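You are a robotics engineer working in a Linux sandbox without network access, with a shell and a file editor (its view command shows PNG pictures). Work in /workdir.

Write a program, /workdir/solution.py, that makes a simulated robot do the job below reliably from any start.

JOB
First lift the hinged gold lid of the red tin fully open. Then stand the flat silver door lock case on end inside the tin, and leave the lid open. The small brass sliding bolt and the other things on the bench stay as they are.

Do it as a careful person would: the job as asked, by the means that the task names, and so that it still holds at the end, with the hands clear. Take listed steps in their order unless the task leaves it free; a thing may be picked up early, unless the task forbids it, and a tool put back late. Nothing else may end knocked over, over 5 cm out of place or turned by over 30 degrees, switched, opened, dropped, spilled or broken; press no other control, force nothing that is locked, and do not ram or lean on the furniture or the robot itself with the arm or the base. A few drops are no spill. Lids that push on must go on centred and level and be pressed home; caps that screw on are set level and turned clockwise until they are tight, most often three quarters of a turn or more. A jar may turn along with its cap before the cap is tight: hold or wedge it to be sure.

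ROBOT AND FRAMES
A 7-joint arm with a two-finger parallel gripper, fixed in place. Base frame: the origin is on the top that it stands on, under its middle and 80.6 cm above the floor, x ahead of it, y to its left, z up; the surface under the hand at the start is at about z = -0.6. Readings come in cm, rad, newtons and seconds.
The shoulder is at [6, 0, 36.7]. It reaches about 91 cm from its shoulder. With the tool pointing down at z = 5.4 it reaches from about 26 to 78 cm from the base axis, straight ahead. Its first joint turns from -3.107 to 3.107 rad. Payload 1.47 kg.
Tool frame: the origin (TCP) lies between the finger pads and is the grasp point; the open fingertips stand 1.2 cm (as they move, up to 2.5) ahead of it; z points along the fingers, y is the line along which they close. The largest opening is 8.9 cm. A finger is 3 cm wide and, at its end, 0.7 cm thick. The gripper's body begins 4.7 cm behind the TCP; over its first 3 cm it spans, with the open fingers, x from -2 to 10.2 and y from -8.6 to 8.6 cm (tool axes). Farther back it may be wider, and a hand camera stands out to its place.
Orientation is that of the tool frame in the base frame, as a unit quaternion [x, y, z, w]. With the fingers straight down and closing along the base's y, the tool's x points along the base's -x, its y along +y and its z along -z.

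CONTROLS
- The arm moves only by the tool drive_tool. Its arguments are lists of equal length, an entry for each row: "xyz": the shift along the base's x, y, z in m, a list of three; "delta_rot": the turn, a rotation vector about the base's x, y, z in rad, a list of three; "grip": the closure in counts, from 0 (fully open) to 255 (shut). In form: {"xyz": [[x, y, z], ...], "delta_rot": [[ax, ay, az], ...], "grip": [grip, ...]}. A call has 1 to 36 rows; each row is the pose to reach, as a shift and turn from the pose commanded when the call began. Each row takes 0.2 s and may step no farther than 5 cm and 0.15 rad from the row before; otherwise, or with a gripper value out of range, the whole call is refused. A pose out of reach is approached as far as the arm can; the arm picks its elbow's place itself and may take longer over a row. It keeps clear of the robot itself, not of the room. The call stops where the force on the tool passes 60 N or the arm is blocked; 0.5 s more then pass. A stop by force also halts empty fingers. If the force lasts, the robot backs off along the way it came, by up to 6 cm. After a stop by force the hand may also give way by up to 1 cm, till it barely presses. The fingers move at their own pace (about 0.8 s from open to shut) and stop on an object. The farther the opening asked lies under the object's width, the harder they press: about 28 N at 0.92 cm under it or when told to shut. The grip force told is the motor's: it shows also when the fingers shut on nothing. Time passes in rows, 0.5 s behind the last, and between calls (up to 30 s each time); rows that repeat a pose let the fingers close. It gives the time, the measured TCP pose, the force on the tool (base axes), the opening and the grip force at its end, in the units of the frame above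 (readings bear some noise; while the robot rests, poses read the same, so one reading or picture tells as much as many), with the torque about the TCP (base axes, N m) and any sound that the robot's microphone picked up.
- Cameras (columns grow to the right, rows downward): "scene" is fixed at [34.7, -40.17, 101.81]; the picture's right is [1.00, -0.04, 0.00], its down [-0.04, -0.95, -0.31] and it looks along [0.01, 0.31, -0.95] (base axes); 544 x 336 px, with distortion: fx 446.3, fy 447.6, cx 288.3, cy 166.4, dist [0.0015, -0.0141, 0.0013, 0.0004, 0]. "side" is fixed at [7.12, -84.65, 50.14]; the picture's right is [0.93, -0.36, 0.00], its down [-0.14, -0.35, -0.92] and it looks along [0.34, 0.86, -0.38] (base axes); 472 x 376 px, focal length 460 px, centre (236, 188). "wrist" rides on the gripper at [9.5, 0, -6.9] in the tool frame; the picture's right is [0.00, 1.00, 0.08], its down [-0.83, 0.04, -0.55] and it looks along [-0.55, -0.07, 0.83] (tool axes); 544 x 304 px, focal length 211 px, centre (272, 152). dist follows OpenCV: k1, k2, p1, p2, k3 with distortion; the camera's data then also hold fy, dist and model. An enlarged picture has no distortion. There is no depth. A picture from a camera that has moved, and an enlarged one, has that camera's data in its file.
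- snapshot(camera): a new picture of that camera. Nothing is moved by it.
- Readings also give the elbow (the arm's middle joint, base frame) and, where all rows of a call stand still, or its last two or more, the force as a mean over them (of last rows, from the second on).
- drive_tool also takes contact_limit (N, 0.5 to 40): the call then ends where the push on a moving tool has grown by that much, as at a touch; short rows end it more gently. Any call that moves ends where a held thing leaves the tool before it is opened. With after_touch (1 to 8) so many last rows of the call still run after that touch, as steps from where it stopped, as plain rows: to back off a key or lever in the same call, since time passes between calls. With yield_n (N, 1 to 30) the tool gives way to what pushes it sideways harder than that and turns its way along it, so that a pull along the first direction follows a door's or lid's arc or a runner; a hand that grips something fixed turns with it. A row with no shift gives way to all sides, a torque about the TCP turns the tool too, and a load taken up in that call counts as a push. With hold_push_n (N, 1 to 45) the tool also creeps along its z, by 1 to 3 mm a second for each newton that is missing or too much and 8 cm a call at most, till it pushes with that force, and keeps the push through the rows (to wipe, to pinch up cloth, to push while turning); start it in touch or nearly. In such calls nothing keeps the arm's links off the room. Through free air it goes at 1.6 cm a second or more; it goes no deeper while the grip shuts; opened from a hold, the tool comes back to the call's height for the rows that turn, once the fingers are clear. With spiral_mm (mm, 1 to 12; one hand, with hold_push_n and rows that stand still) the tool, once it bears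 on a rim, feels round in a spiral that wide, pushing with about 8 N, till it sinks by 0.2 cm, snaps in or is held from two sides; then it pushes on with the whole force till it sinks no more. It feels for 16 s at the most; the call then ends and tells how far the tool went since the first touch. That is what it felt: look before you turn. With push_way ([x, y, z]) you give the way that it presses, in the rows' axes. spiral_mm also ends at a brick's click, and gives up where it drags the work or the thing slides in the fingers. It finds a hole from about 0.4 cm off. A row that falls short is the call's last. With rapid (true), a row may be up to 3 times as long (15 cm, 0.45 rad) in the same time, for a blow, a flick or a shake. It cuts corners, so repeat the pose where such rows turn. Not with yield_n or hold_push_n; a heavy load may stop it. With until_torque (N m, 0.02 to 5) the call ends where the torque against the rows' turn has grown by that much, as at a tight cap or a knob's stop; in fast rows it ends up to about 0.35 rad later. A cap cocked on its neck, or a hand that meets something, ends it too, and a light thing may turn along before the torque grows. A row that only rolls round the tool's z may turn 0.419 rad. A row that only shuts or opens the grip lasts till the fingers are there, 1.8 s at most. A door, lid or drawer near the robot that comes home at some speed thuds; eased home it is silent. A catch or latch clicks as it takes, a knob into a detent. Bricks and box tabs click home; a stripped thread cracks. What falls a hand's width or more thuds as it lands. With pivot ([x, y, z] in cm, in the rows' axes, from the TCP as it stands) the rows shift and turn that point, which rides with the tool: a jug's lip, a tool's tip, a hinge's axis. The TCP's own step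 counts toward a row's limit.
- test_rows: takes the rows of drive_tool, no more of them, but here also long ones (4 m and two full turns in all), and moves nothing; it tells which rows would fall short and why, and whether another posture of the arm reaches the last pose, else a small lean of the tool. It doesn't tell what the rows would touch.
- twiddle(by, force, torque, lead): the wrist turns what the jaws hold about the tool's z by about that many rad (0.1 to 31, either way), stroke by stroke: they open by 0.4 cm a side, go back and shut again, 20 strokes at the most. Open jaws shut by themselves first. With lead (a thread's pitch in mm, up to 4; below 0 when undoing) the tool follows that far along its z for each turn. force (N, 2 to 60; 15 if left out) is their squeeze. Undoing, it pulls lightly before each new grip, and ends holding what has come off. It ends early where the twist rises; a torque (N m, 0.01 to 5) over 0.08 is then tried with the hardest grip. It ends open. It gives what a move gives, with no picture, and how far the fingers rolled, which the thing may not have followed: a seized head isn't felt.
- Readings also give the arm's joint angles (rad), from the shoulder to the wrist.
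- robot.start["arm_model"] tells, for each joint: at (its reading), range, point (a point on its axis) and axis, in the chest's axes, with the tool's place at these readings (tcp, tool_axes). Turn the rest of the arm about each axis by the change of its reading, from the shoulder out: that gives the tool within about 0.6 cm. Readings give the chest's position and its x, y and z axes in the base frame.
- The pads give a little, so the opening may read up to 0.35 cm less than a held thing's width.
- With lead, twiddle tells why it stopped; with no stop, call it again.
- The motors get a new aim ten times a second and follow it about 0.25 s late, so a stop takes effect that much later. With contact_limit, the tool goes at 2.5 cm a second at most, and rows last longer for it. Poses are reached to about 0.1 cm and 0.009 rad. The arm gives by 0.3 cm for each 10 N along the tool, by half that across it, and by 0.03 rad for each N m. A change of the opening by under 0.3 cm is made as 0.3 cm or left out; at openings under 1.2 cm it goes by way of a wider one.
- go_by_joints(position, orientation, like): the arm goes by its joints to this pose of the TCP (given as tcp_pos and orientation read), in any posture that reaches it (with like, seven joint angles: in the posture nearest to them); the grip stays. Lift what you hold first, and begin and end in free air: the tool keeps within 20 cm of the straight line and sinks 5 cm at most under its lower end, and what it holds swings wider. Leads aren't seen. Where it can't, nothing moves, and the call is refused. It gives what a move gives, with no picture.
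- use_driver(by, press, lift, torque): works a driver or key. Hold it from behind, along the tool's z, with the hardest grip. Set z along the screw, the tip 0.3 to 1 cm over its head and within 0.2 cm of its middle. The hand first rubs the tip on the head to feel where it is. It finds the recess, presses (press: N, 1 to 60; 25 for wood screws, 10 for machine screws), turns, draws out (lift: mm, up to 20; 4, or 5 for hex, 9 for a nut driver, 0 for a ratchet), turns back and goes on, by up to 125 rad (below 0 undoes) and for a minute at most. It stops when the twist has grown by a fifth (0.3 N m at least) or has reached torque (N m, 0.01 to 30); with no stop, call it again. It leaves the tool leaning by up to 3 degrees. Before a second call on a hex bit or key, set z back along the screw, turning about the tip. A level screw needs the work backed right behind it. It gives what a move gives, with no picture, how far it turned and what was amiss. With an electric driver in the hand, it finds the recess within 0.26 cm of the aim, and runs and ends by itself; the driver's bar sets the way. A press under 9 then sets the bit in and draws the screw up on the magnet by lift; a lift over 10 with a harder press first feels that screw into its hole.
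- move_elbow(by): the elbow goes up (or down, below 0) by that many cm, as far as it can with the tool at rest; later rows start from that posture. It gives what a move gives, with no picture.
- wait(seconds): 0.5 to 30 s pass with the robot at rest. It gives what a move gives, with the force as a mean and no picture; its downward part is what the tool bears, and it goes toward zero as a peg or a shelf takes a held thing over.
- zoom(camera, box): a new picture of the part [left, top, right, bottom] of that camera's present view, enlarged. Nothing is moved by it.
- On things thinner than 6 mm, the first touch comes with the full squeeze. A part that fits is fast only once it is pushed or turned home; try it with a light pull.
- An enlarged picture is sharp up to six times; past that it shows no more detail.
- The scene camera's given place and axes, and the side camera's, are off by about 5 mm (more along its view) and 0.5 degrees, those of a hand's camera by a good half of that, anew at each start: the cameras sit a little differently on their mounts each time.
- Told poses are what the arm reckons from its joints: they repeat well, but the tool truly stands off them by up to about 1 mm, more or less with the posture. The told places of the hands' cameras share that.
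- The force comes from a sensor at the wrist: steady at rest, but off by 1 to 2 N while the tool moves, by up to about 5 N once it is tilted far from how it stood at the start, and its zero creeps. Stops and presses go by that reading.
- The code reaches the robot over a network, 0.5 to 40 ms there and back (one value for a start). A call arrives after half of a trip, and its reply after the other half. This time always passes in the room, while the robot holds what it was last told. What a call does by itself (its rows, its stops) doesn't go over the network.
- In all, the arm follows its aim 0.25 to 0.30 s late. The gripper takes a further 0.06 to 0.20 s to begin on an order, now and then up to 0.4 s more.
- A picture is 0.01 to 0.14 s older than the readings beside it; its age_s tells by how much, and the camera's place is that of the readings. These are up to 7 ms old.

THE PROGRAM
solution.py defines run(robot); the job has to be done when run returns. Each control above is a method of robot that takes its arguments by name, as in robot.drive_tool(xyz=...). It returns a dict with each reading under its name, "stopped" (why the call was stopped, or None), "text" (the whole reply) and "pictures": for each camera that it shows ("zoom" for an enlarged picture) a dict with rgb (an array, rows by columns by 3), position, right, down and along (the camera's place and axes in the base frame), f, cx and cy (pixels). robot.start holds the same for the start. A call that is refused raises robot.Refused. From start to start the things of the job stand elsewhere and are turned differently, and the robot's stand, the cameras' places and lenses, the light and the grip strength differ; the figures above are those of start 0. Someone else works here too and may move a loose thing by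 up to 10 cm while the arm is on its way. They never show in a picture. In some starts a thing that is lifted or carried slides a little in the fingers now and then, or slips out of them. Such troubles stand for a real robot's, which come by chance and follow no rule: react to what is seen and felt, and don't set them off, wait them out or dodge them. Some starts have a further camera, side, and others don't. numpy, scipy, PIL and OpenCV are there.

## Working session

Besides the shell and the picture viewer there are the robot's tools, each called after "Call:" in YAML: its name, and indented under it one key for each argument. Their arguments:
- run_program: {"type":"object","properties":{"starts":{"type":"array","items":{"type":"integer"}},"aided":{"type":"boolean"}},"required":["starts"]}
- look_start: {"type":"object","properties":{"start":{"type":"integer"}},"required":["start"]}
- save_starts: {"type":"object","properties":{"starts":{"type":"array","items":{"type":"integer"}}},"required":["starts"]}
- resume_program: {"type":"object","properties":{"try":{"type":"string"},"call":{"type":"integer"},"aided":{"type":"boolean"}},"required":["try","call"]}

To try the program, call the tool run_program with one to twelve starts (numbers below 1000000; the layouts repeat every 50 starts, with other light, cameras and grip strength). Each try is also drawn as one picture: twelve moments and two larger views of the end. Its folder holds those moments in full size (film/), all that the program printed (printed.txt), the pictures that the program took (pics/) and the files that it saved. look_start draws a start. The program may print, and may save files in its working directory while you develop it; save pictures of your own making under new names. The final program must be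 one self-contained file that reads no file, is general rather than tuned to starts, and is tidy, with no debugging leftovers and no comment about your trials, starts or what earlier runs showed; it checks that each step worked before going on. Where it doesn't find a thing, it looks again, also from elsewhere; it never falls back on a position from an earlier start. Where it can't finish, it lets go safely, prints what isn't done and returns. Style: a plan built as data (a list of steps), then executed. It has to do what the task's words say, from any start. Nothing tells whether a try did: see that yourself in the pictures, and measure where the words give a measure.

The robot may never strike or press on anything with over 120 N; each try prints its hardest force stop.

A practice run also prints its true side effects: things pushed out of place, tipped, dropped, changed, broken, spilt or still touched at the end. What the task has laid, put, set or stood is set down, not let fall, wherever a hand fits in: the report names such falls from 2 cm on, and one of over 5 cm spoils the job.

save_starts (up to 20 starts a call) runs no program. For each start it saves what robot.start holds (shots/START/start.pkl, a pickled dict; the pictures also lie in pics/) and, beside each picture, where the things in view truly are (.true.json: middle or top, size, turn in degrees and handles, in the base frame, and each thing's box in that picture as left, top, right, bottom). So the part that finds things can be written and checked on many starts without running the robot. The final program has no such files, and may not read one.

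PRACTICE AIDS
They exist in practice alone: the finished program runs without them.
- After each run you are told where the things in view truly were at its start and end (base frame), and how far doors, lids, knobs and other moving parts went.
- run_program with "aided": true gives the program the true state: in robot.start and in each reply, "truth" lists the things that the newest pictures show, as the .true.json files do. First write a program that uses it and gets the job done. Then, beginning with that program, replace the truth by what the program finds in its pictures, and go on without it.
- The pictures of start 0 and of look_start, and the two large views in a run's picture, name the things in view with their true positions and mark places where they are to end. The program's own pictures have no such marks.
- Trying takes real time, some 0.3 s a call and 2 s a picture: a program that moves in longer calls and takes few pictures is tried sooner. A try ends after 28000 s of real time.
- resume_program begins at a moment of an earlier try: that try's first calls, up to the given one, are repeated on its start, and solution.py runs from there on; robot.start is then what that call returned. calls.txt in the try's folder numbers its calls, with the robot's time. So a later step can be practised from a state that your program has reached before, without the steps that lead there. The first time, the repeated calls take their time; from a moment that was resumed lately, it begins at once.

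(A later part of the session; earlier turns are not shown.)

Call:
run_program:
  starts: [27,1,2,4,5,6,7,11]
  aided: true

```text
start 27: the program ran to its end; ended at 158 s after 101 calls; force stops 0; side effects: none; picture: runs/012_start27/film.png
truly, at the start (base frame, cm): spiced caddy lid middle [74.5, -41.6, 13.2], turned to 17.7 degrees (shut 0.0, open 105.0); lock case middle [84.0, -19.5, 0.2], turned -7.0 degrees
truly, at the end (base frame, cm): spiced caddy lid middle [78.0, -38.1, 16.2], turned to 104.9 degrees (shut 0.0, open 105.0); lock case middle [73.7, -42.8, 6.6], turned -108.0 degrees; lock latch middle [72.8, -46.3, 4.6], slid to 0.04 (shut 0.0, open 1.2); spiced tea caddy middle [74.0, -43.4, 5.1], turned -37.0 degrees; bolt knob middle [67.1, -22.3, 0.4], slid to -0.0 (shut 0.0, open 3.1); barrel bolt middle [67.6, -22.6, 0.0], turned -36.0 degrees; door spindle middle [87.6, -28.6, -0.6], turned 24.0 degrees; door spindle middle [84.2, -24.9, -0.6], turned -5.0 degrees; digital caliper middle [49.3, -29.2, -0.4], turned -41.0 degrees; blue clamp jaw middle [55.5, -18.0, 0.1], slid to -3.62 (shut -3.6, open 11.4); grinding disc middle [79.5, -5.8, 7.7], turned 15.0 degrees; caliper jaw middle [45.5, -24.2, -0.2], slid to -0.0 (shut 0.0, open 11.0); sliding clamp middle [55.8, -20.0, 0.1], turned -46.0 degrees; large screw box middle [81.6, -6.5, 3.2], turned -7.0 degrees
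truly, parts that move: spiced caddy lid turns from 0 (shut) to 105 (open) degrees: 17.7 at the start, 17.3 to 105 on the way, 104.9 at the end; top leg of the rule turns from 0 (shut) to 180 (open) degrees: 0 at the start, 0 to 0 on the way, 0 at the end; third leg of the rule turns from 0 (shut) to 180 (open) degrees: 0 at the start, 0 to 0 on the way, 0 at the end; second leg of the rule turns from 0 (shut) to 180 (open) degrees: 0 at the start, 0 to 0 on the way, 0 at the end; caliper jaw slides from 0 (shut) to 110 (open) mm: -0 at the start, -0 to -0 on the way, -0 at the end; red clamp jaw slides from -36 (shut) to 114 (open) mm: -36.2 at the start, -36.2 to -36.2 on the way, -36.2 at the end; bolt knob slides from 0 (shut) to 31 (open) mm: -0 at the start, -0 to -0 on the way, -0 at the end; blue clamp jaw slides from -36 (shut) to 114 (open) mm: -36.2 at the start, -36.2 to -36.2 on the way, -36.2 at the end
Done: the lid is open and the lock case stands in the tin.

start 1: the program ran to its end; ended at 224 s after 143 calls; force stops 0; side effects: none; picture: runs/012_start1/film.png
truly, at the start (base frame, cm): spiced caddy lid middle [11.9, -53.4, 12.4], turned to 6.7 degrees (shut 0.0, open 105.0); lock case middle [51.1, -48.8, 0.8], turned -49.0 degrees; masking film roll middle [60.5, -12.8, 7.1], turned -124.0 degrees; grinding disc middle [60.9, -34.7, 9.0], turned -69.0 degrees; gauge fence middle [37.4, -22.8, 1.9], slid to 0.0 (shut 0.0, open 8.5); pencil gauge middle [37.3, -19.6, 1.8], turned -89.0 degrees; strap hinge leaf middle [49.9, -23.1, -0.2], turned to -0.0 degrees (shut 0.0, open 175.0); strap hinge middle [48.5, -16.5, -0.2], turned -78.0 degrees; large screw box middle [60.5, -36.9, 4.2], turned -91.0 degrees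; steel butt hinge leaf middle [50.3, -6.7, -0.2], turned to -0.0 degrees (shut 0.0, open 175.0); blue clamp jaw middle [30.4, -28.1, 0.7], slid to -3.5 (shut -3.5, open 11.0); sliding clamp middle [29.3, -29.7, 0.7], turned -89.0 degrees; backing pad middle [64.4, -21.5, 0.8], turned -89.0 degrees; bolt knob middle [34.8, -37.5, 1.1], slid to -0.0 (shut 0.0, open 3.2); bevel tongue middle [37.7, -0.9, 1.6], turned to 0.0 degrees (shut 0.0, open 90.0); steel butt hinge middle [50.0, -3.0, -0.2], turned -84.0 degrees
truly, at the end (base frame, cm): spiced caddy lid middle [18.6, -53.1, 16.2], turned to 104.9 degrees (shut 0.0, open 105.0); lock case middle [12.7, -52.6, 6.4], turned -144.0 degrees; inside of the spiced caddy top [12.3, -53.0, -0.1], turned -91.0 degrees; lock latch middle [10.7, -55.8, 5.0], slid to -0.0 (shut 0.0, open 1.1); spiced tea caddy middle [12.3, -53.0, 5.5], turned -91.0 degrees; digital caliper middle [19.1, -34.9, 0.2], turned -77.0 degrees; caliper jaw middle [19.0, -28.6, 0.4], slid to -0.0 (shut 0.0, open 11.0); bolt knob middle [34.8, -37.5, 1.1], slid to -0.0 (shut 0.0, open 3.2); barrel bolt middle [34.6, -38.0, 0.7], turned -112.0 degrees; blue clamp jaw middle [30.4, -28.1, 0.7], slid to -3.5 (shut -3.5, open 11.0); sliding clamp middle [29.3, -29.7, 0.7], turned -89.0 degrees
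truly, parts that move: spiced caddy lid turns from 0 (shut) to 105 (open) degrees: 6.7 at the start, 6.6 to 105 on the way, 104.9 at the end; gauge fence slides from 0 (shut) to 85 (open) mm: 0 at the start, 0 to 0 on the way, 0 at the end; strap hinge leaf turns from 0 (shut) to 175 (open) degrees: -0 at the start, -0 to -0 on the way, -0 at the end; steel butt hinge leaf turns from 0 (shut) to 175 (open) degrees: -0 at the start, -0 to -0 on the way, -0 at the end; blue clamp jaw slides from -35 (shut) to 110 (open) mm: -35 at the start, -35 to -35 on the way, -35 at the end; bolt knob slides from 0 (shut) to 32 (open) mm: -0 at the start, -0 to -0 on the way, -0 at the end; bevel tongue turns from 0 (shut) to 90 (open) degrees: 0 at the start, 0 to 0 on the way, 0 at the end; red clamp jaw slides from -35 (shut) to 110 (open) mm: -35 at the start, -35 to -35 on the way, -35 at the end
Could not pick up the lock case: the lock case is not where it was
Done: the lid is open and the lock case stands in the tin.

start 2: the program ran to its end; ended at 156 s after 98 calls; force stops 0; side effects: none; picture: runs/012_start2/film.png
truly, at the start (base frame, cm): spiced caddy lid middle [6.3, -56.9, 11.5], turned to -0.0 degrees (shut 0.0, open 105.0); lock case middle [48.8, -51.6, 0.3], turned -38.0 degrees; spiced tea caddy middle [6.2, -56.8, 5.1], turned 52.0 degrees; digital caliper middle [12.1, -35.3, -0.4], turned -49.0 degrees; caliper jaw middle [9.0, -29.8, -0.1], slid to -0.0 (shut 0.0, open 11.0); blue clamp jaw middle [26.9, -31.9, 0.1], slid to -3.28 (shut -3.3, open 10.3); sliding clamp middle [26.0, -33.5, 0.1], turned -87.0 degrees
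truly, at the end (base frame, cm): spiced caddy lid middle [1.3, -52.0, 15.9], turned to 104.9 degrees (shut 0.0, open 105.0); lock case middle [6.5, -56.8, 5.8], turned 96.0 degrees; inside of the spiced caddy top [6.2, -56.2, -0.6], turned 49.0 degrees; spiced tea caddy middle [6.2, -56.2, 5.1], turned 49.0 degrees; digital caliper middle [12.1, -35.3, -0.4], turned -49.0 degrees; caliper jaw middle [9.0, -29.8, -0.1], slid to -0.0 (shut 0.0, open 11.0)
truly, parts that move: spiced caddy lid turns from 0 (shut) to 105 (open) degrees: -0 at the start, -0 to 105 on the way, 104.9 at the end; caliper jaw slides from 0 (shut) to 110 (open) mm: -0 at the start, -0 to -0 on the way, -0 at the end; blue clamp jaw slides from -33 (shut) to 103 (open) mm: -32.8 at the start, -32.8 to -32.8 on the way, -32.8 at the end; gauge fence slides from 0 (shut) to 75 (open) mm: 0 at the start, 0 to 0 on the way, 0 at the end; bevel tongue turns from 0 (shut) to 90 (open) degrees: 0 at the start, 0 to 0 on the way, 0 at the end; strap hinge leaf turns from 0 (shut) to 175 (open) degrees: -0 at the start, -0 to -0 on the way, -0 at the end; red clamp jaw slides from -33 (shut) to 103 (open) mm: -32.8 at the start, -32.8 to -32.8 on the way, -32.8 at the end; steel butt hinge leaf turns from 0 (shut) to 175 (open) degrees: -0 at the start, -0 to -0 on the way, -0 at the end
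Done: the lid is open and the lock case stands in the tin.

start 4: the program ran to its end; ended at 237 s after 157 calls; force stops 0; side effects: none; picture: runs/012_start4/film.png
truly, at the start (base frame, cm): spiced caddy lid middle [21.8, -52.9, 10.5], turned to -0.0 degrees (shut 0.0, open 105.0); lock case middle [48.8, -44.3, 0.5], turned -47.0 degrees; blue clamp jaw middle [28.2, -25.7, 0.4], slid to -3.32 (shut -3.3, open 10.4); bolt knob middle [39.4, -31.2, 0.7], slid to -0.0 (shut 0.0, open 3.0); gauge fence middle [34.0, -19.5, 1.4], slid to 0.0 (shut 0.0, open 7.4); sliding clamp middle [27.3, -27.3, 0.4], turned -86.0 degrees; barrel bolt middle [39.3, -31.7, 0.4], turned -94.0 degrees; digital caliper middle [17.5, -33.5, 0.0], turned -67.0 degrees; caliper jaw middle [16.3, -27.4, 0.2], slid to -0.0 (shut 0.0, open 11.0); pencil gauge middle [33.7, -16.7, 1.3], turned -85.0 degrees; grinding disc middle [57.0, -32.7, 8.4], turned -36.0 degrees; spiced tea caddy middle [21.7, -52.8, 4.8], turned 29.0 degrees; strap hinge leaf middle [40.3, -14.2, -0.4], turned to -0.0 degrees (shut 0.0, open 175.0)
truly, at the end (base frame, cm): spiced caddy lid middle [18.8, -47.9, 14.5], turned to 105.0 degrees (shut 0.0, open 105.0); lock case middle [20.8, -53.8, 5.9], turned 86.0 degrees; inside of the spiced caddy top [21.6, -52.9, -0.3], turned 29.0 degrees; lock latch middle [20.4, -50.5, 4.4], slid to -0.0 (shut 0.0, open 1.0); spiced tea caddy middle [21.6, -52.9, 4.8], turned 29.0 degrees; digital caliper middle [17.5, -33.5, 0.0], turned -67.0 degrees; door spindle middle [45.7, -54.8, -0.1], turned -5.0 degrees; caliper jaw middle [16.3, -27.4, 0.2], slid to -0.0 (shut 0.0, open 11.0); door spindle middle [46.3, -49.0, -0.1], turned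 -46.0 degrees; blue clamp jaw middle [28.2, -25.7, 0.4], slid to -3.32 (shut -3.3, open 10.4); bolt knob middle [39.4, -31.2, 0.7], slid to -0.0 (shut 0.0, open 3.0); barrel bolt middle [39.3, -31.7, 0.4], turned -94.0 degrees
truly, parts that move: spiced caddy lid turns from 0 (shut) to 105 (open) degrees: -0 at the start, -0 to 105 on the way, 105 at the end; blue clamp jaw slides from -33 (shut) to 104 (open) mm: -33.2 at the start, -33.2 to -33.2 on the way, -33.2 at the end; bolt knob slides from 0 (shut) to 30 (open) mm: -0 at the start, -0 to -0 on the way, -0 at the end; gauge fence slides from 0 (shut) to 74 (open) mm: 0 at the start, 0 to 0 on the way, 0 at the end; caliper jaw slides from 0 (shut) to 110 (open) mm: -0 at the start, -0 to -0 on the way, -0 at the end; strap hinge leaf turns from 0 (shut) to 175 (open) degrees: -0 at the start, -0 to -0 on the way, -0 at the end; lock latch slides from 0 (shut) to 10 (open) mm: -0 at the start, -0 to -0 on the way, -0 at the end; top leg of the rule turns from 0 (shut) to 180 (open) degrees: 0 at the start, 0 to 0 on the way, 0 at the end
Could not pick up the lock case: the lock case does not sit in the fingers as it should
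Done: the lid is open and the lock case stands in the tin.

start 5: the program ran to its end; ended at 146 s after 96 calls; force stops 0; side effects: none; picture: runs/012_start5/film.png
truly, at the start (base frame, cm): spiced caddy lid middle [61.4, -31.9, 13.9], turned to 11.9 degrees (shut 0.0, open 105.0); lock case middle [73.1, -15.7, 1.2], turned -4.0 degrees; bevel tongue middle [34.4, 12.4, 1.8], turned to 0.0 degrees (shut 0.0, open 90.0); sliding bevel middle [34.5, 12.3, 0.8], turned -49.0 degrees; red clamp jaw middle [29.2, 6.5, 1.0], slid to -3.63 (shut -3.6, open 11.4); steel butt hinge leaf middle [45.0, 11.5, 0.1], turned to -0.0 degrees (shut 0.0, open 175.0); steel butt hinge middle [44.2, 15.0, 0.1], turned -77.0 degrees; masking film roll middle [58.6, 19.9, 7.6], turned -15.0 degrees; brass butt hinge leaf middle [38.6, 19.2, 0.1], turned to -0.0 degrees (shut 0.0, open 175.0); pencil gauge middle [50.4, 1.7, 1.8], turned -38.0 degrees; sliding clamp middle [29.5, 4.5, 1.0], turned -47.0 degrees; brass butt hinge middle [37.5, 22.0, 0.1], turned -69.0 degrees; strap hinge middle [49.5, 8.7, 0.1], turned -42.0 degrees; gauge fence middle [52.6, 0.0, 1.9], slid to 0.0 (shut 0.0, open 7.4); angle bracket middle [26.8, 23.4, 3.0], turned -48.0 degrees; angle bracket middle [32.1, 28.0, 3.0], turned -49.0 degrees
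truly, at the end (base frame, cm): spiced caddy lid middle [61.5, -38.5, 17.4], turned to 103.7 degrees (shut 0.0, open 105.0); lock case middle [61.9, -33.6, 7.6], turned 141.0 degrees; inside of the spiced caddy top [61.6, -31.9, 0.2], turned 179.0 degrees; spiced tea caddy middle [61.6, -31.9, 6.2], turned 179.0 degrees; lock latch middle [58.4, -32.8, 5.7], slid to 0.22 (shut 0.0, open 1.2); door spindle middle [76.0, -26.1, 0.4], turned 17.0 degrees; door spindle middle [74.4, -21.1, 0.4], turned -6.0 degrees; bolt knob middle [53.9, -10.9, 1.3], slid to -0.0 (shut 0.0, open 3.0); barrel bolt middle [54.0, -11.4, 0.9], turned -75.0 degrees; grinding disc middle [73.9, 1.2, 9.8], turned -24.0 degrees; digital caliper middle [41.4, -26.7, 0.5], turned -36.0 degrees; blue clamp jaw middle [45.2, -12.4, 1.0], slid to -3.63 (shut -3.6, open 11.4); large screw box middle [75.1, -0.7, 4.7], turned -46.0 degrees; caliper jaw middle [37.2, -22.1, 0.7], slid to -0.0 (shut 0.0, open 11.0); sliding clamp middle [45.4, -14.5, 1.0], turned -50.0 degrees; gauge fence middle [52.6, 0.0, 1.9], slid to 0.0 (shut 0.0, open 7.4)
truly, parts that move: spiced caddy lid turns from 0 (shut) to 105 (open) degrees: 11.9 at the start, 11.9 to 105 on the way, 103.7 at the end; bevel tongue turns from 0 (shut) to 90 (open) degrees: 0 at the start, 0 to 0 on the way, 0 at the end; red clamp jaw slides from -36 (shut) to 114 (open) mm: -36.3 at the start, -36.3 to -36.3 on the way, -36.3 at the end; steel butt hinge leaf turns from 0 (shut) to 175 (open) degrees: -0 at the start, -0 to -0 on the way, -0 at the end; brass butt hinge leaf turns from 0 (shut) to 175 (open) degrees: -0 at the start, -0 to -0 on the way, -0 at the end; gauge fence slides from 0 (shut) to 74 (open) mm: 0 at the start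, 0 to 0 on the way, 0 at the end; caliper jaw slides from 0 (shut) to 110 (open) mm: -0 at the start, -0 to -0 on the way, -0 at the end; blue clamp jaw slides from -36 (shut) to 114 (open) mm: -36.3 at the start, -36.3 to -36.3 on the way, -36.3 at the end
Done: the lid is open and the lock case stands in the tin.

start 6: the program ran to its end; ended at 197 s after 124 calls; force stops 0; side effects: none; picture: runs/012_start6/film.png
truly, at the start (base frame, cm): spiced caddy lid middle [18.1, -51.3, 11.5], turned to -0.0 degrees (shut 0.0, open 105.0); lock case middle [51.5, -47.3, 0.7], turned -50.0 degrees; inside of the spiced caddy top [18.1, -51.2, -0.1], turned -42.0 degrees; grinding disc middle [59.7, -33.1, 8.5], turned -64.0 degrees; bolt knob middle [38.9, -38.5, 0.9], slid to -0.0 (shut 0.0, open 2.8); barrel bolt middle [39.1, -38.9, 0.5], turned -58.0 degrees; gauge fence middle [42.7, -23.1, 1.9], slid to 0.0 (shut 0.0, open 8.6); blue clamp jaw middle [28.6, -30.4, 0.6], slid to -3.25 (shut -3.3, open 10.2); pencil gauge middle [40.5, -20.8, 1.8], turned -47.0 degrees; large screw box middle [59.4, -35.1, 4.0], turned -86.0 degrees; sliding clamp middle [27.7, -32.0, 0.6], turned -86.0 degrees; spiced tea caddy middle [18.1, -51.2, 5.4], turned -42.0 degrees; door spindle middle [46.9, -52.5, 0.0], turned -35.0 degrees; strap hinge leaf middle [47.4, -20.7, -0.2], turned to -0.0 degrees (shut 0.0, open 175.0); digital caliper middle [18.6, -33.4, 0.2], turned -84.0 degrees; lock latch middle [55.4, -47.3, 0.5], slid to -0.0 (shut 0.0, open 1.1)
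truly, at the end (base frame, cm): spiced caddy lid middle [22.2, -46.7, 15.8], turned to 104.3 degrees (shut 0.0, open 105.0); lock case middle [17.9, -50.7, 6.1], turned -82.0 degrees; inside of the spiced caddy top [18.0, -51.2, -0.1], turned -43.0 degrees; spiced tea caddy middle [18.0, -51.2, 5.4], turned -43.0 degrees; lock latch middle [18.1, -54.4, 4.9], slid to -0.0 (shut 0.0, open 1.1); digital caliper middle [18.6, -33.4, 0.2], turned -84.0 degrees; caliper jaw middle [19.3, -27.2, 0.4], slid to -0.0 (shut 0.0, open 11.0); blue clamp jaw middle [28.6, -30.4, 0.6], slid to -3.25 (shut -3.3, open 10.2); sliding clamp middle [27.7, -32.0, 0.6], turned -86.0 degrees; bolt knob middle [38.9, -38.5, 0.9], slid to -0.0 (shut 0.0, open 2.8); barrel bolt middle [39.1, -38.9, 0.5], turned -58.0 degrees; door spindle middle [46.9, -52.5, 0.0], turned -35.0 degrees
truly, parts that move: spiced caddy lid turns from 0 (shut) to 105 (open) degrees: -0 at the start, -0 to 105 on the way, 104.3 at the end; bolt knob slides from 0 (shut) to 28 (open) mm: -0 at the start, -0 to -0 on the way, -0 at the end; gauge fence slides from 0 (shut) to 86 (open) mm: 0 at the start, 0 to 0 on the way, 0 at the end; blue clamp jaw slides from -33 (shut) to 102 (open) mm: -32.5 at the start, -32.5 to -32.5 on the way, -32.5 at the end; strap hinge leaf turns from 0 (shut) to 175 (open) degrees: -0 at the start, -0 to -0 on the way, -0 at the end; lock latch slides from 0 (shut) to 11 (open) mm: -0 at the start, -0 to -0 on the way, -0 at the end; steel butt hinge leaf turns from 0 (shut) to 175 (open) degrees: -0 at the start, -0 to -0 on the way, -0 at the end; bevel tongue turns from 0 (shut) to 90 (open) degrees: 0 at the start, 0 to 0 on the way, 0 at the end
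Could not pick up the lock case: the lock case is not where it was
Done: the lid is open and the lock case stands in the tin.

start 7: the program ran to its end; ended at 202 s after 134 calls; force stops 0; side effects: none; picture: runs/012_start7/film.png
truly, at the start (base frame, cm): spiced caddy lid middle [31.5, -19.4, 11.1], turned to -0.0 degrees (shut 0.0, open 105.0); lock case middle [68.0, -3.0, 0.4], turned -10.0 degrees; spiced tea caddy middle [31.4, -19.4, 5.0], turned 94.0 degrees; digital caliper middle [33.8, -9.3, -0.2], turned -49.0 degrees; blue clamp jaw middle [40.8, 1.3, 0.2], slid to -3.34 (shut -3.3, open 10.5)
truly, at the end (base frame, cm): spiced caddy lid middle [25.7, -18.3, 15.4], turned to 104.7 degrees (shut 0.0, open 105.0); lock case middle [31.7, -18.3, 5.7], turned 52.0 degrees; inside of the spiced caddy top [31.8, -17.9, -0.5], turned 94.0 degrees; lock latch middle [33.8, -15.2, 4.4], slid to -0.0 (shut 0.0, open 1.1); spiced tea caddy middle [31.8, -17.9, 5.0], turned 94.0 degrees; digital caliper middle [33.8, -9.3, -0.2], turned -49.0 degrees; caliper jaw middle [30.8, -3.8, 0.0], slid to -0.0 (shut 0.0, open 11.0); blue clamp jaw middle [40.8, 1.3, 0.2], slid to -3.34 (shut -3.3, open 10.5); sliding clamp middle [41.6, -0.5, 0.2], turned -33.0 degrees; bolt knob middle [53.4, 3.6, 0.7], slid to -0.0 (shut 0.0, open 3.2); barrel bolt middle [53.5, 3.1, 0.3], turned -76.0 degrees; gauge fence middle [41.7, 10.2, 1.4], slid to 0.0 (shut 0.0, open 8.1); door spindle middle [67.7, -7.8, -0.3], turned -9.0 degrees; door spindle middle [70.8, -12.1, -0.3], turned 15.0 degrees; pencil gauge middle [40.6, 13.0, 1.3], turned -69.0 degrees; grinding disc middle [67.3, 14.6, 8.3], turned -29.0 degrees
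truly, parts that move: spiced caddy lid turns from 0 (shut) to 105 (open) degrees: -0 at the start, -0 to 105 on the way, 104.7 at the end; blue clamp jaw slides from -33 (shut) to 105 (open) mm: -33.4 at the start, -33.4 to -33.4 on the way, -33.4 at the end; caliper jaw slides from 0 (shut) to 110 (open) mm: -0 at the start, -0 to -0 on the way, -0 at the end; top leg of the rule turns from 0 (shut) to 180 (open) degrees: 0 at the start, 0 to 0 on the way, 0 at the end; third leg of the rule turns from 0 (shut) to 180 (open) degrees: 0 at the start, 0 to 0 on the way, 0 at the end; gauge fence slides from 0 (shut) to 81 (open) mm: 0 at the start, 0 to 0 on the way, 0 at the end; second leg of the rule turns from 0 (shut) to 180 (open) degrees: 0 at the start, 0 to 0 on the way, 0 at the end; bolt knob slides from 0 (shut) to 32 (open) mm: -0 at the start, -0 to -0 on the way, -0 at the end
Done: the lid is open and the lock case stands in the tin.

start 11: the program ran to its end; ended at 805 s after 437 calls; force stops 0; side effects: none; picture: runs/012_start11/film.png
truly, at the start (base frame, cm): spiced caddy lid middle [5.9, -44.6, 12.3], turned to 15.7 degrees (shut 0.0, open 105.0); lock case middle [47.6, -48.6, 0.6], turned -44.0 degrees; inside of the spiced caddy top [5.9, -44.5, -0.3], turned 167.0 degrees; gauge fence middle [34.7, -21.3, 1.6], slid to 0.0 (shut 0.0, open 8.0); grinding disc middle [54.3, -36.7, 8.2], turned -30.0 degrees; pencil gauge middle [35.5, -18.4, 1.6], turned -106.0 degrees; blue clamp jaw middle [27.1, -32.7, 0.5], slid to -3.31 (shut -3.3, open 10.4); sliding clamp middle [26.3, -34.4, 0.5], turned -82.0 degrees; strap hinge leaf middle [45.2, -21.9, -0.3], turned to -0.0 degrees (shut 0.0, open 175.0);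 strap hinge middle [41.8, -16.2, -0.3], turned -59.0 degrees; bolt knob middle [33.8, -40.8, 0.8], slid to -0.0 (shut 0.0, open 3.0); barrel bolt middle [33.4, -41.1, 0.4], turned -139.0 degrees; large screw box middle [55.2, -38.5, 3.8], turned -52.0 degrees
truly, at the end (base frame, cm): spiced caddy lid middle [5.2, -49.6, 15.2], turned to 105.0 degrees (shut 0.0, open 105.0); lock case middle [7.8, -43.6, 6.3], turned -123.0 degrees; spiced tea caddy middle [6.2, -43.7, 5.1], turned 170.0 degrees; lock latch middle [6.1, -46.6, 4.6], slid to -0.0 (shut 0.0, open 1.1); digital caliper middle [15.0, -33.4, 0.0], turned -80.0 degrees; caliper jaw middle [15.2, -27.1, 0.3], slid to -0.0 (shut 0.0, open 11.0); sliding clamp middle [26.3, -34.4, 0.5], turned -82.0 degrees; blue clamp jaw middle [27.1, -32.7, 0.5], slid to -3.31 (shut -3.3, open 10.4); bolt knob middle [33.8, -40.8, 0.8], slid to -0.0 (shut 0.0, open 3.0); barrel bolt middle [33.4, -41.1, 0.4], turned -139.0 degrees; gauge fence middle [34.7, -21.3, 1.6], slid to 0.0 (shut 0.0, open 8.0); pencil gauge middle [35.5, -18.4, 1.6], turned -106.0 degrees; top leg of the rule middle [17.3, -3.9, 0.8], turned to 0.0 degrees (shut 0.0, open 180.0); third leg of the rule middle [17.3, -3.9, 0.4], turned to 0.0 degrees (shut 0.0, open 180.0); door spindle middle [43.4, -52.0, -0.1], turned -50.0 degrees; second leg of the rule middle [17.3, -3.9, 0.1], turned to 0.0 degrees (shut 0.0, open 180.0)
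truly, parts that move: spiced caddy lid turns from 0 (shut) to 105 (open) degrees: 15.7 at the start, 15.7 to 105 on the way, 105 at the end; gauge fence slides from 0 (shut) to 80 (open) mm: 0 at the start, 0 to 0 on the way, 0 at the end; blue clamp jaw slides from -33 (shut) to 104 (open) mm: -33.1 at the start, -33.1 to -33.1 on the way, -33.1 at the end; strap hinge leaf turns from 0 (shut) to 175 (open) degrees: -0 at the start, -0 to -0 on the way, -0 at the end; bolt knob slides from 0 (shut) to 30 (open) mm: -0 at the start, -0 to -0 on the way, -0 at the end; steel butt hinge leaf turns from 0 (shut) to 175 (open) degrees: -0 at the start, -0 to -0 on the way, -0 at the end; bevel tongue turns from 0 (shut) to 90 (open) degrees: 0 at the start, 0 to 0 on the way, 0 at the end; caliper jaw slides from 0 (shut) to 110 (open) mm: -0 at the start, -0 to -0 on the way, -0 at the end
Could not find the lock case: it is nowhere to be seen
Could not find the lock case: it is nowhere to be seen
Could not find the lock case: it is nowhere to be seen
Could not find the lock case: it is nowhere to be seen
Could not find the lock case: it is nowhere to be seen
Could not find the lock case: it is nowhere to be seen
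Done: the lid is open and the lock case stands in the tin.
```

```bash
cd /workdir && cat > brief.sh <<'E'
#!/bin/sh
# brief.sh RUN : dev log from the first pick on, shortened
sed -n '/^pick_lock/,$p' runs/$1/dev.txt | grep -v Carton | sed -e 's/ s-\?0\.[0-9]*$//' -e 's/  */ /g' -e 's/\[ /[/g' -e 's/drive_tool in //' -e 's/\(Tin [0-9.\/]*\) .*/\1/' | tr '\n' ';' | sed 's/;\([a-z>]\)/\n\1/g' | cut -c1-${2:-900}; echo
E
chmod +x brief.sh; for s in 27 4 7; do echo == $s; ./brief.sh 012_start$s; done; echo == 11;  ./brief.sh 012_start11 400 | head -8; for s in 1 2 5 6; do tail -3 runs/012_start$s/dev.txt | head -1; done
```

```text
== 27
pick_lock #46 80s; end -1 dip 50 lean -14 swing 10 c8.9; [14] Lock 0.49/83 [0.01 0.08 -0.25 -0. -0. 0.01] err [-0.12 -0. -0.2 ]; left 0.31 [0. 1. 3.1]; [15] Lock 0.47/84 [0.12 0.13 -0.29 0. -0. -0. ] err [-0.01 0.03 -0.23]; left 0.23 [0.6 0.5 -0.1]; gap 5.51; [16] Lock 0.50/69 [0.03 0.02 0.08 -0. -0.05 0.01] err [-0.03 -0.01 -0.23]
stand_lock #63 112s; c3.5 short 0.0 [-0.55 0.49 -0.68]; [17] Lock 0.40/71 [0.16 0.01 0.39 0.01 -0.48 0. ] err [0.12 0.11 0.01]; c4.0 short 0.0 [-0.17 0.35 -0.92]; [18] Lock 0.51/71 [0.25 0.03 0.32 0.01 -0.49 0. ] err [0.02 0.09 -0.01]; [19] Tin 0.44/71; [20] Tin 0.50/51; stop#82 row 18: TOUCH [72.7, -41.46, 13.42] [0.8, 0.5, -3.0] [-0.13, 0.12, -0.05]; stop#83 row 5: TOUCH [72.67, -41.45, 13.41] [1.2, 0.4, -1.7] [-0.13, 0.16, -0.05]; left 0.64 [1.2 0.4 -1.7]
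find_tin #86 163s; [22] Tin 0.50/255
find_lock #95 175s; [24] Lock 0.48/90 [-1.73 -0.77 -0.28 0.03 -0.24 0.34] err [-0.16 0.07 0.07]
>> Done: the lid is open and the lock case stands in the tin.
end #101 184s;

== 4
pick_lock #49 80s; end -1 dip 45 lean -6 swing 4 c7.7; [14] Lock 0.48/70 [-0.03 0.03 -0.07 0. -0. -0. ] err [-0.02 0.05 -0.03]; stop#58 row 18: TOUCH [45.77, -41.38, 2.38] [-0.1, 0.2, 0.7] [-0.01, 0.02, 0.0]; stop#59 row 3: TOUCH [45.73, -41.39, 2.4] [-0.1, -0.1, 0.9] [0.04, -0.03, 0.07]; left 0.38 [-0.1 -0.1 0.9]; [15] Lock 0.49/72 [-0. 0.06 -0.08 0. -0. -0. ] err [0.02 0.05 -0.04]; gap 4.92; stop#66 row 8: the held thing left the tool; the commanded pose is now the measured one [45.31, -41.46, 7.2] [-0.8, -0.7, -0.4] [0.04, -0.07, 0.08]
>> Could not pick up the lock case: the lock case does not sit in the fingers as it should
find_tin #69 112s; [18] Tin 0.50/192
find_lock #77 123s; [19] Lock 0.52/66 [48.45 -44.36 -0.51 5.55 0.93] err [-0.05 -0.06 0.01]; [20] Lock 0.46/127 [48.44 -44.35 -0.46 5.54 0.93] err [-0.06 -0.05 0.06]
swing_lid #85 136s; width 0.6 to 108 c0.4 [-0.87 0.5 0. ]; [21] Tin 0.52/89; [22] Tin 0.52/90; gap 0.76
find_tin #101 156s; [24] Tin 0.47/198
pick_lock #108 164s; end -1 dip 45 lean 0 swing 0 c6.1; [25] Lock 0.50/69 [-0.04 0.05 -0.08 -0. -0. 0. ] err [-0.05 0.02 -0.02]; stop#116 row 18: TOUCH [45.36, -41.56, 2.06] [-0.4, -0.4, 0.6] [0.06, 0.03, 0.03]; stop#117 row 3: TOUCH [45.33, -41.53, 2.05] [0.2, -0.4, 0.9] [0.03, 0.05, 0.01]; left 0.35 [0.2 -0.4 0.9]; [26] Lock 0.50/72 [-0. 0.04 -0.09 -0. -0. -0. ] err [-0.04 -0.02 -0.03]; gap 4.88; [27] Lock 0.54/65 [-0.09 -0.03 0.02 -0.01 0.02 -0. ] err [0.06 -0. -0.17]
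stand_lock #124 191s; c5.6 short 0.0 [-0.32 -0.64 -0.69]; [28] Lock 0.54/64 [-0.16 0.01 -0.05 -0. 0.05 -0. ] err [-0.05 0.03 0.06]; [29] Tin 0.50/64; [30] Tin 0.49/61; stop#138 row 16: TOUCH [22.52, -52.76, 11.2] [0.1, 0.5, -2.2] [-0.01, -0.12, 0.06]; stop#139 row 3: TOUCH [22.49, -52.76, 11.2] [0.2, 0.4, -2.5] [0.0, -0.07, 0.04]; left 0.68 [0.2 0.4 -2.5]
find_tin #142 224s; [32] Tin 0.46/199
find_lock #151 234s; [34] Lock 0.49/72 [1.35 -2.15 -0.5 0.2 0.21 0.36] err [0.02 0.02 -0. ]
>> Done: the lid is open and the lock case stands in the tin.
end #157 240s;

== 7
pick_lock #74 113s; end -1 dip 45 lean 0 swing 0 c5.4; [20] Lock 0.50/77 [-0.08 -0.01 -0.04 0. 0. -0. ] err [-0.08 0.04 0.06]; stop#83 row 18: TOUCH [63.62, -2.13, 1.81] [-0.3, 0.3, 1.0] [-0.02, 0.03, -0.02]; stop#84 row 2: TOUCH [63.62, -2.14, 1.81] [-0.3, 0.0, 1.1] [-0.03, 0.0, 0.0]; left 0.29 [-0.3 0. 1.1]; [21] Lock 0.45/74 [-0.07 -0.05 -0.04 0. -0. 0. ] err [-0.08 0. 0.06]; gap 5.21; [22] Lock 0.52/66 [-0.14 -0.01 -0.13 -0. 0.04 0.02] err [-0.1 -0.02 0.01]
stand_lock #91 145s; c5.0 short 0.0 [-0.66 0.33 -0.68]; [23] Lock 0.54/66 [-0.15 -0.01 -0.14 -0. 0.03 0.01] err [-0.02 -0.03 0.11]; [24] Tin 0.54/44; [25] Tin 0.57/67; stop#105 row 9: TOUCH [32.13, -19.93, 11.67] [0.0, -0.7, -3.9] [0.01, 0.01, -0.02]; stop#106 row 4: TOUCH [32.11, -19.93, 11.67] [-0.1, -0.4, -3.9] [0.0, 0.0, 0.0]; left 1.04 [-0.1 -0.4 -3.9]
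find_tin #109 180s; refused go_by_joints it found no way there; nothing moved; refused go_by_joints it found no way there; nothing moved; refused go_by_joints it found no way there; nothing moved; [27] Tin 0.52/224
find_lock #128 200s; [29] Lock 0.51/84 [-1.75 -1.66 -1.04 0.27 -0.26 0.07] err [0.06 -0.07 -0.11]
>> Done: the lid is open and the lock case stands in the tin.
end #134 207s;

== 11
pick_lock #54 90s; end -1 dip 45 lean -12 swing 8 c9.3; [15] Lock 0.49/75 [-0.01 -0.04 -0.08 0. -0. 0. ] err [-0.16 0.07 -0.08]; stop#63 row 18: TOUCH [44.1, -45.74, 2.68] [0.4, -0.2, 1.0] [0.01, 0.05, 0.01]; stop#64 row 3: TOUCH [44.1, -45.78, 2.69] [1.0, 0.2, 1.1] [0.0, 0.08, -0.02]; left 0.34 [1. 0.2 1.1]; [16] Lock 0.46/72 [0.06 -0. -0.17 0. -0. 0. ] err [-0.08 0.05 -0.17]; gap 5.07; [17] Lock
stand_lock #73 125s; c4.6 short 0.0 [-0.3 -0.62 -0.73]; [18] Lock 0.48/64 [-0.16 -0.03 0.17 -0.02 -0.03 0. ] err [0.05 -0. 0.09]; [19] Tin 0.50/69; [20] Tin 0.52/66; stop#87 row 16: TOUCH [5.03, -44.0, 11.87] [0.5, 0.1, -2.8] [0.05, 0.14, -0.04]; stop#88 row 3: TOUCH [5.03, -43.99, 11.87] [0.1, 0.4, -2.3] [0.04, 0.14, -0.04]; left 0.71 [0.1 0.4 -2.3]
find_tin #91 167s; [22] Tin 0.48/258
find_lock #98 176s; [24] Lock 0.13/119 [-1.4 0.16 -0.13 -0.04 -0.21 -0.01] err [-1.67 -0.68 0.16]; [25] Lock 0.22/113 [2.09 -1.14 -0.49 0.02 0.31 0.29] err [-0.58 0.46 -0.05]; [26] Lock 0.22/79 [19.29 -34.75 -0.47 1.74 0.97] err [11.34 8.83 -6.01]; [28] Lock 0.18/73 [26.8 -34.11 -0.43 1.71 1.01] err [19. 9.49 -5.62]
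>> Could not find the lock case: it is nowhere to be seen
find_lock #158 327s; [53] Lock 0.17/94 [-0.51 0.26 -0.19 0.09 0.1 0.47] err [-2.58 -1.33 0.15]; [54] Lock 0.19/113 [2.18 -1. -0.21 0.01 0.31 0.27] err [-0.64 0.57 0.22]; [55] Lock 0.13/61 [-1.89 -68.72 -0.41 1.57 1.01] err [-9.86 -25.12 -5.98]
>> Could not find the lock case: it is nowhere to be seen
find_lock #212 471s; [81] Lock 0.25/71 [2.23 -1.1 -0.15 0.16 0.2 0.31] err [-1.28 1.17 0.27]; [82] Lock 0.22/113 [2.08 -1.22 -0.39 0.04 0.29 0.36] err [-0.57 0.53 0.03]; [83] Lock 0.14/60 [-1.83 -68.47 -0.38 1.55 1.01] err [-9.79 -24.86 -5.96]
  [32] Lock 0.39/117 [-2.3  -1.62 -1.01  0.33 -0.25 -0.47] err [-0.03  0.06  0.24] s-0.008
  [24] Lock 0.46/91 [ 1.91 -1.9  -1.21  0.27  0.28  0.05] err [-0.02  0.04  0.18] s0.001
  [23] Lock 0.48/132 [-2.98 -1.61 -0.49  0.26 -0.16 -0.17] err [ 0.03 -0.08  0.15] s-0.011
  [29] Lock 0.48/81 [-1.96 -1.81 -1.14  0.32 -0.22 -0.07] err [0.02 0.12 0.25] s-0.010
```

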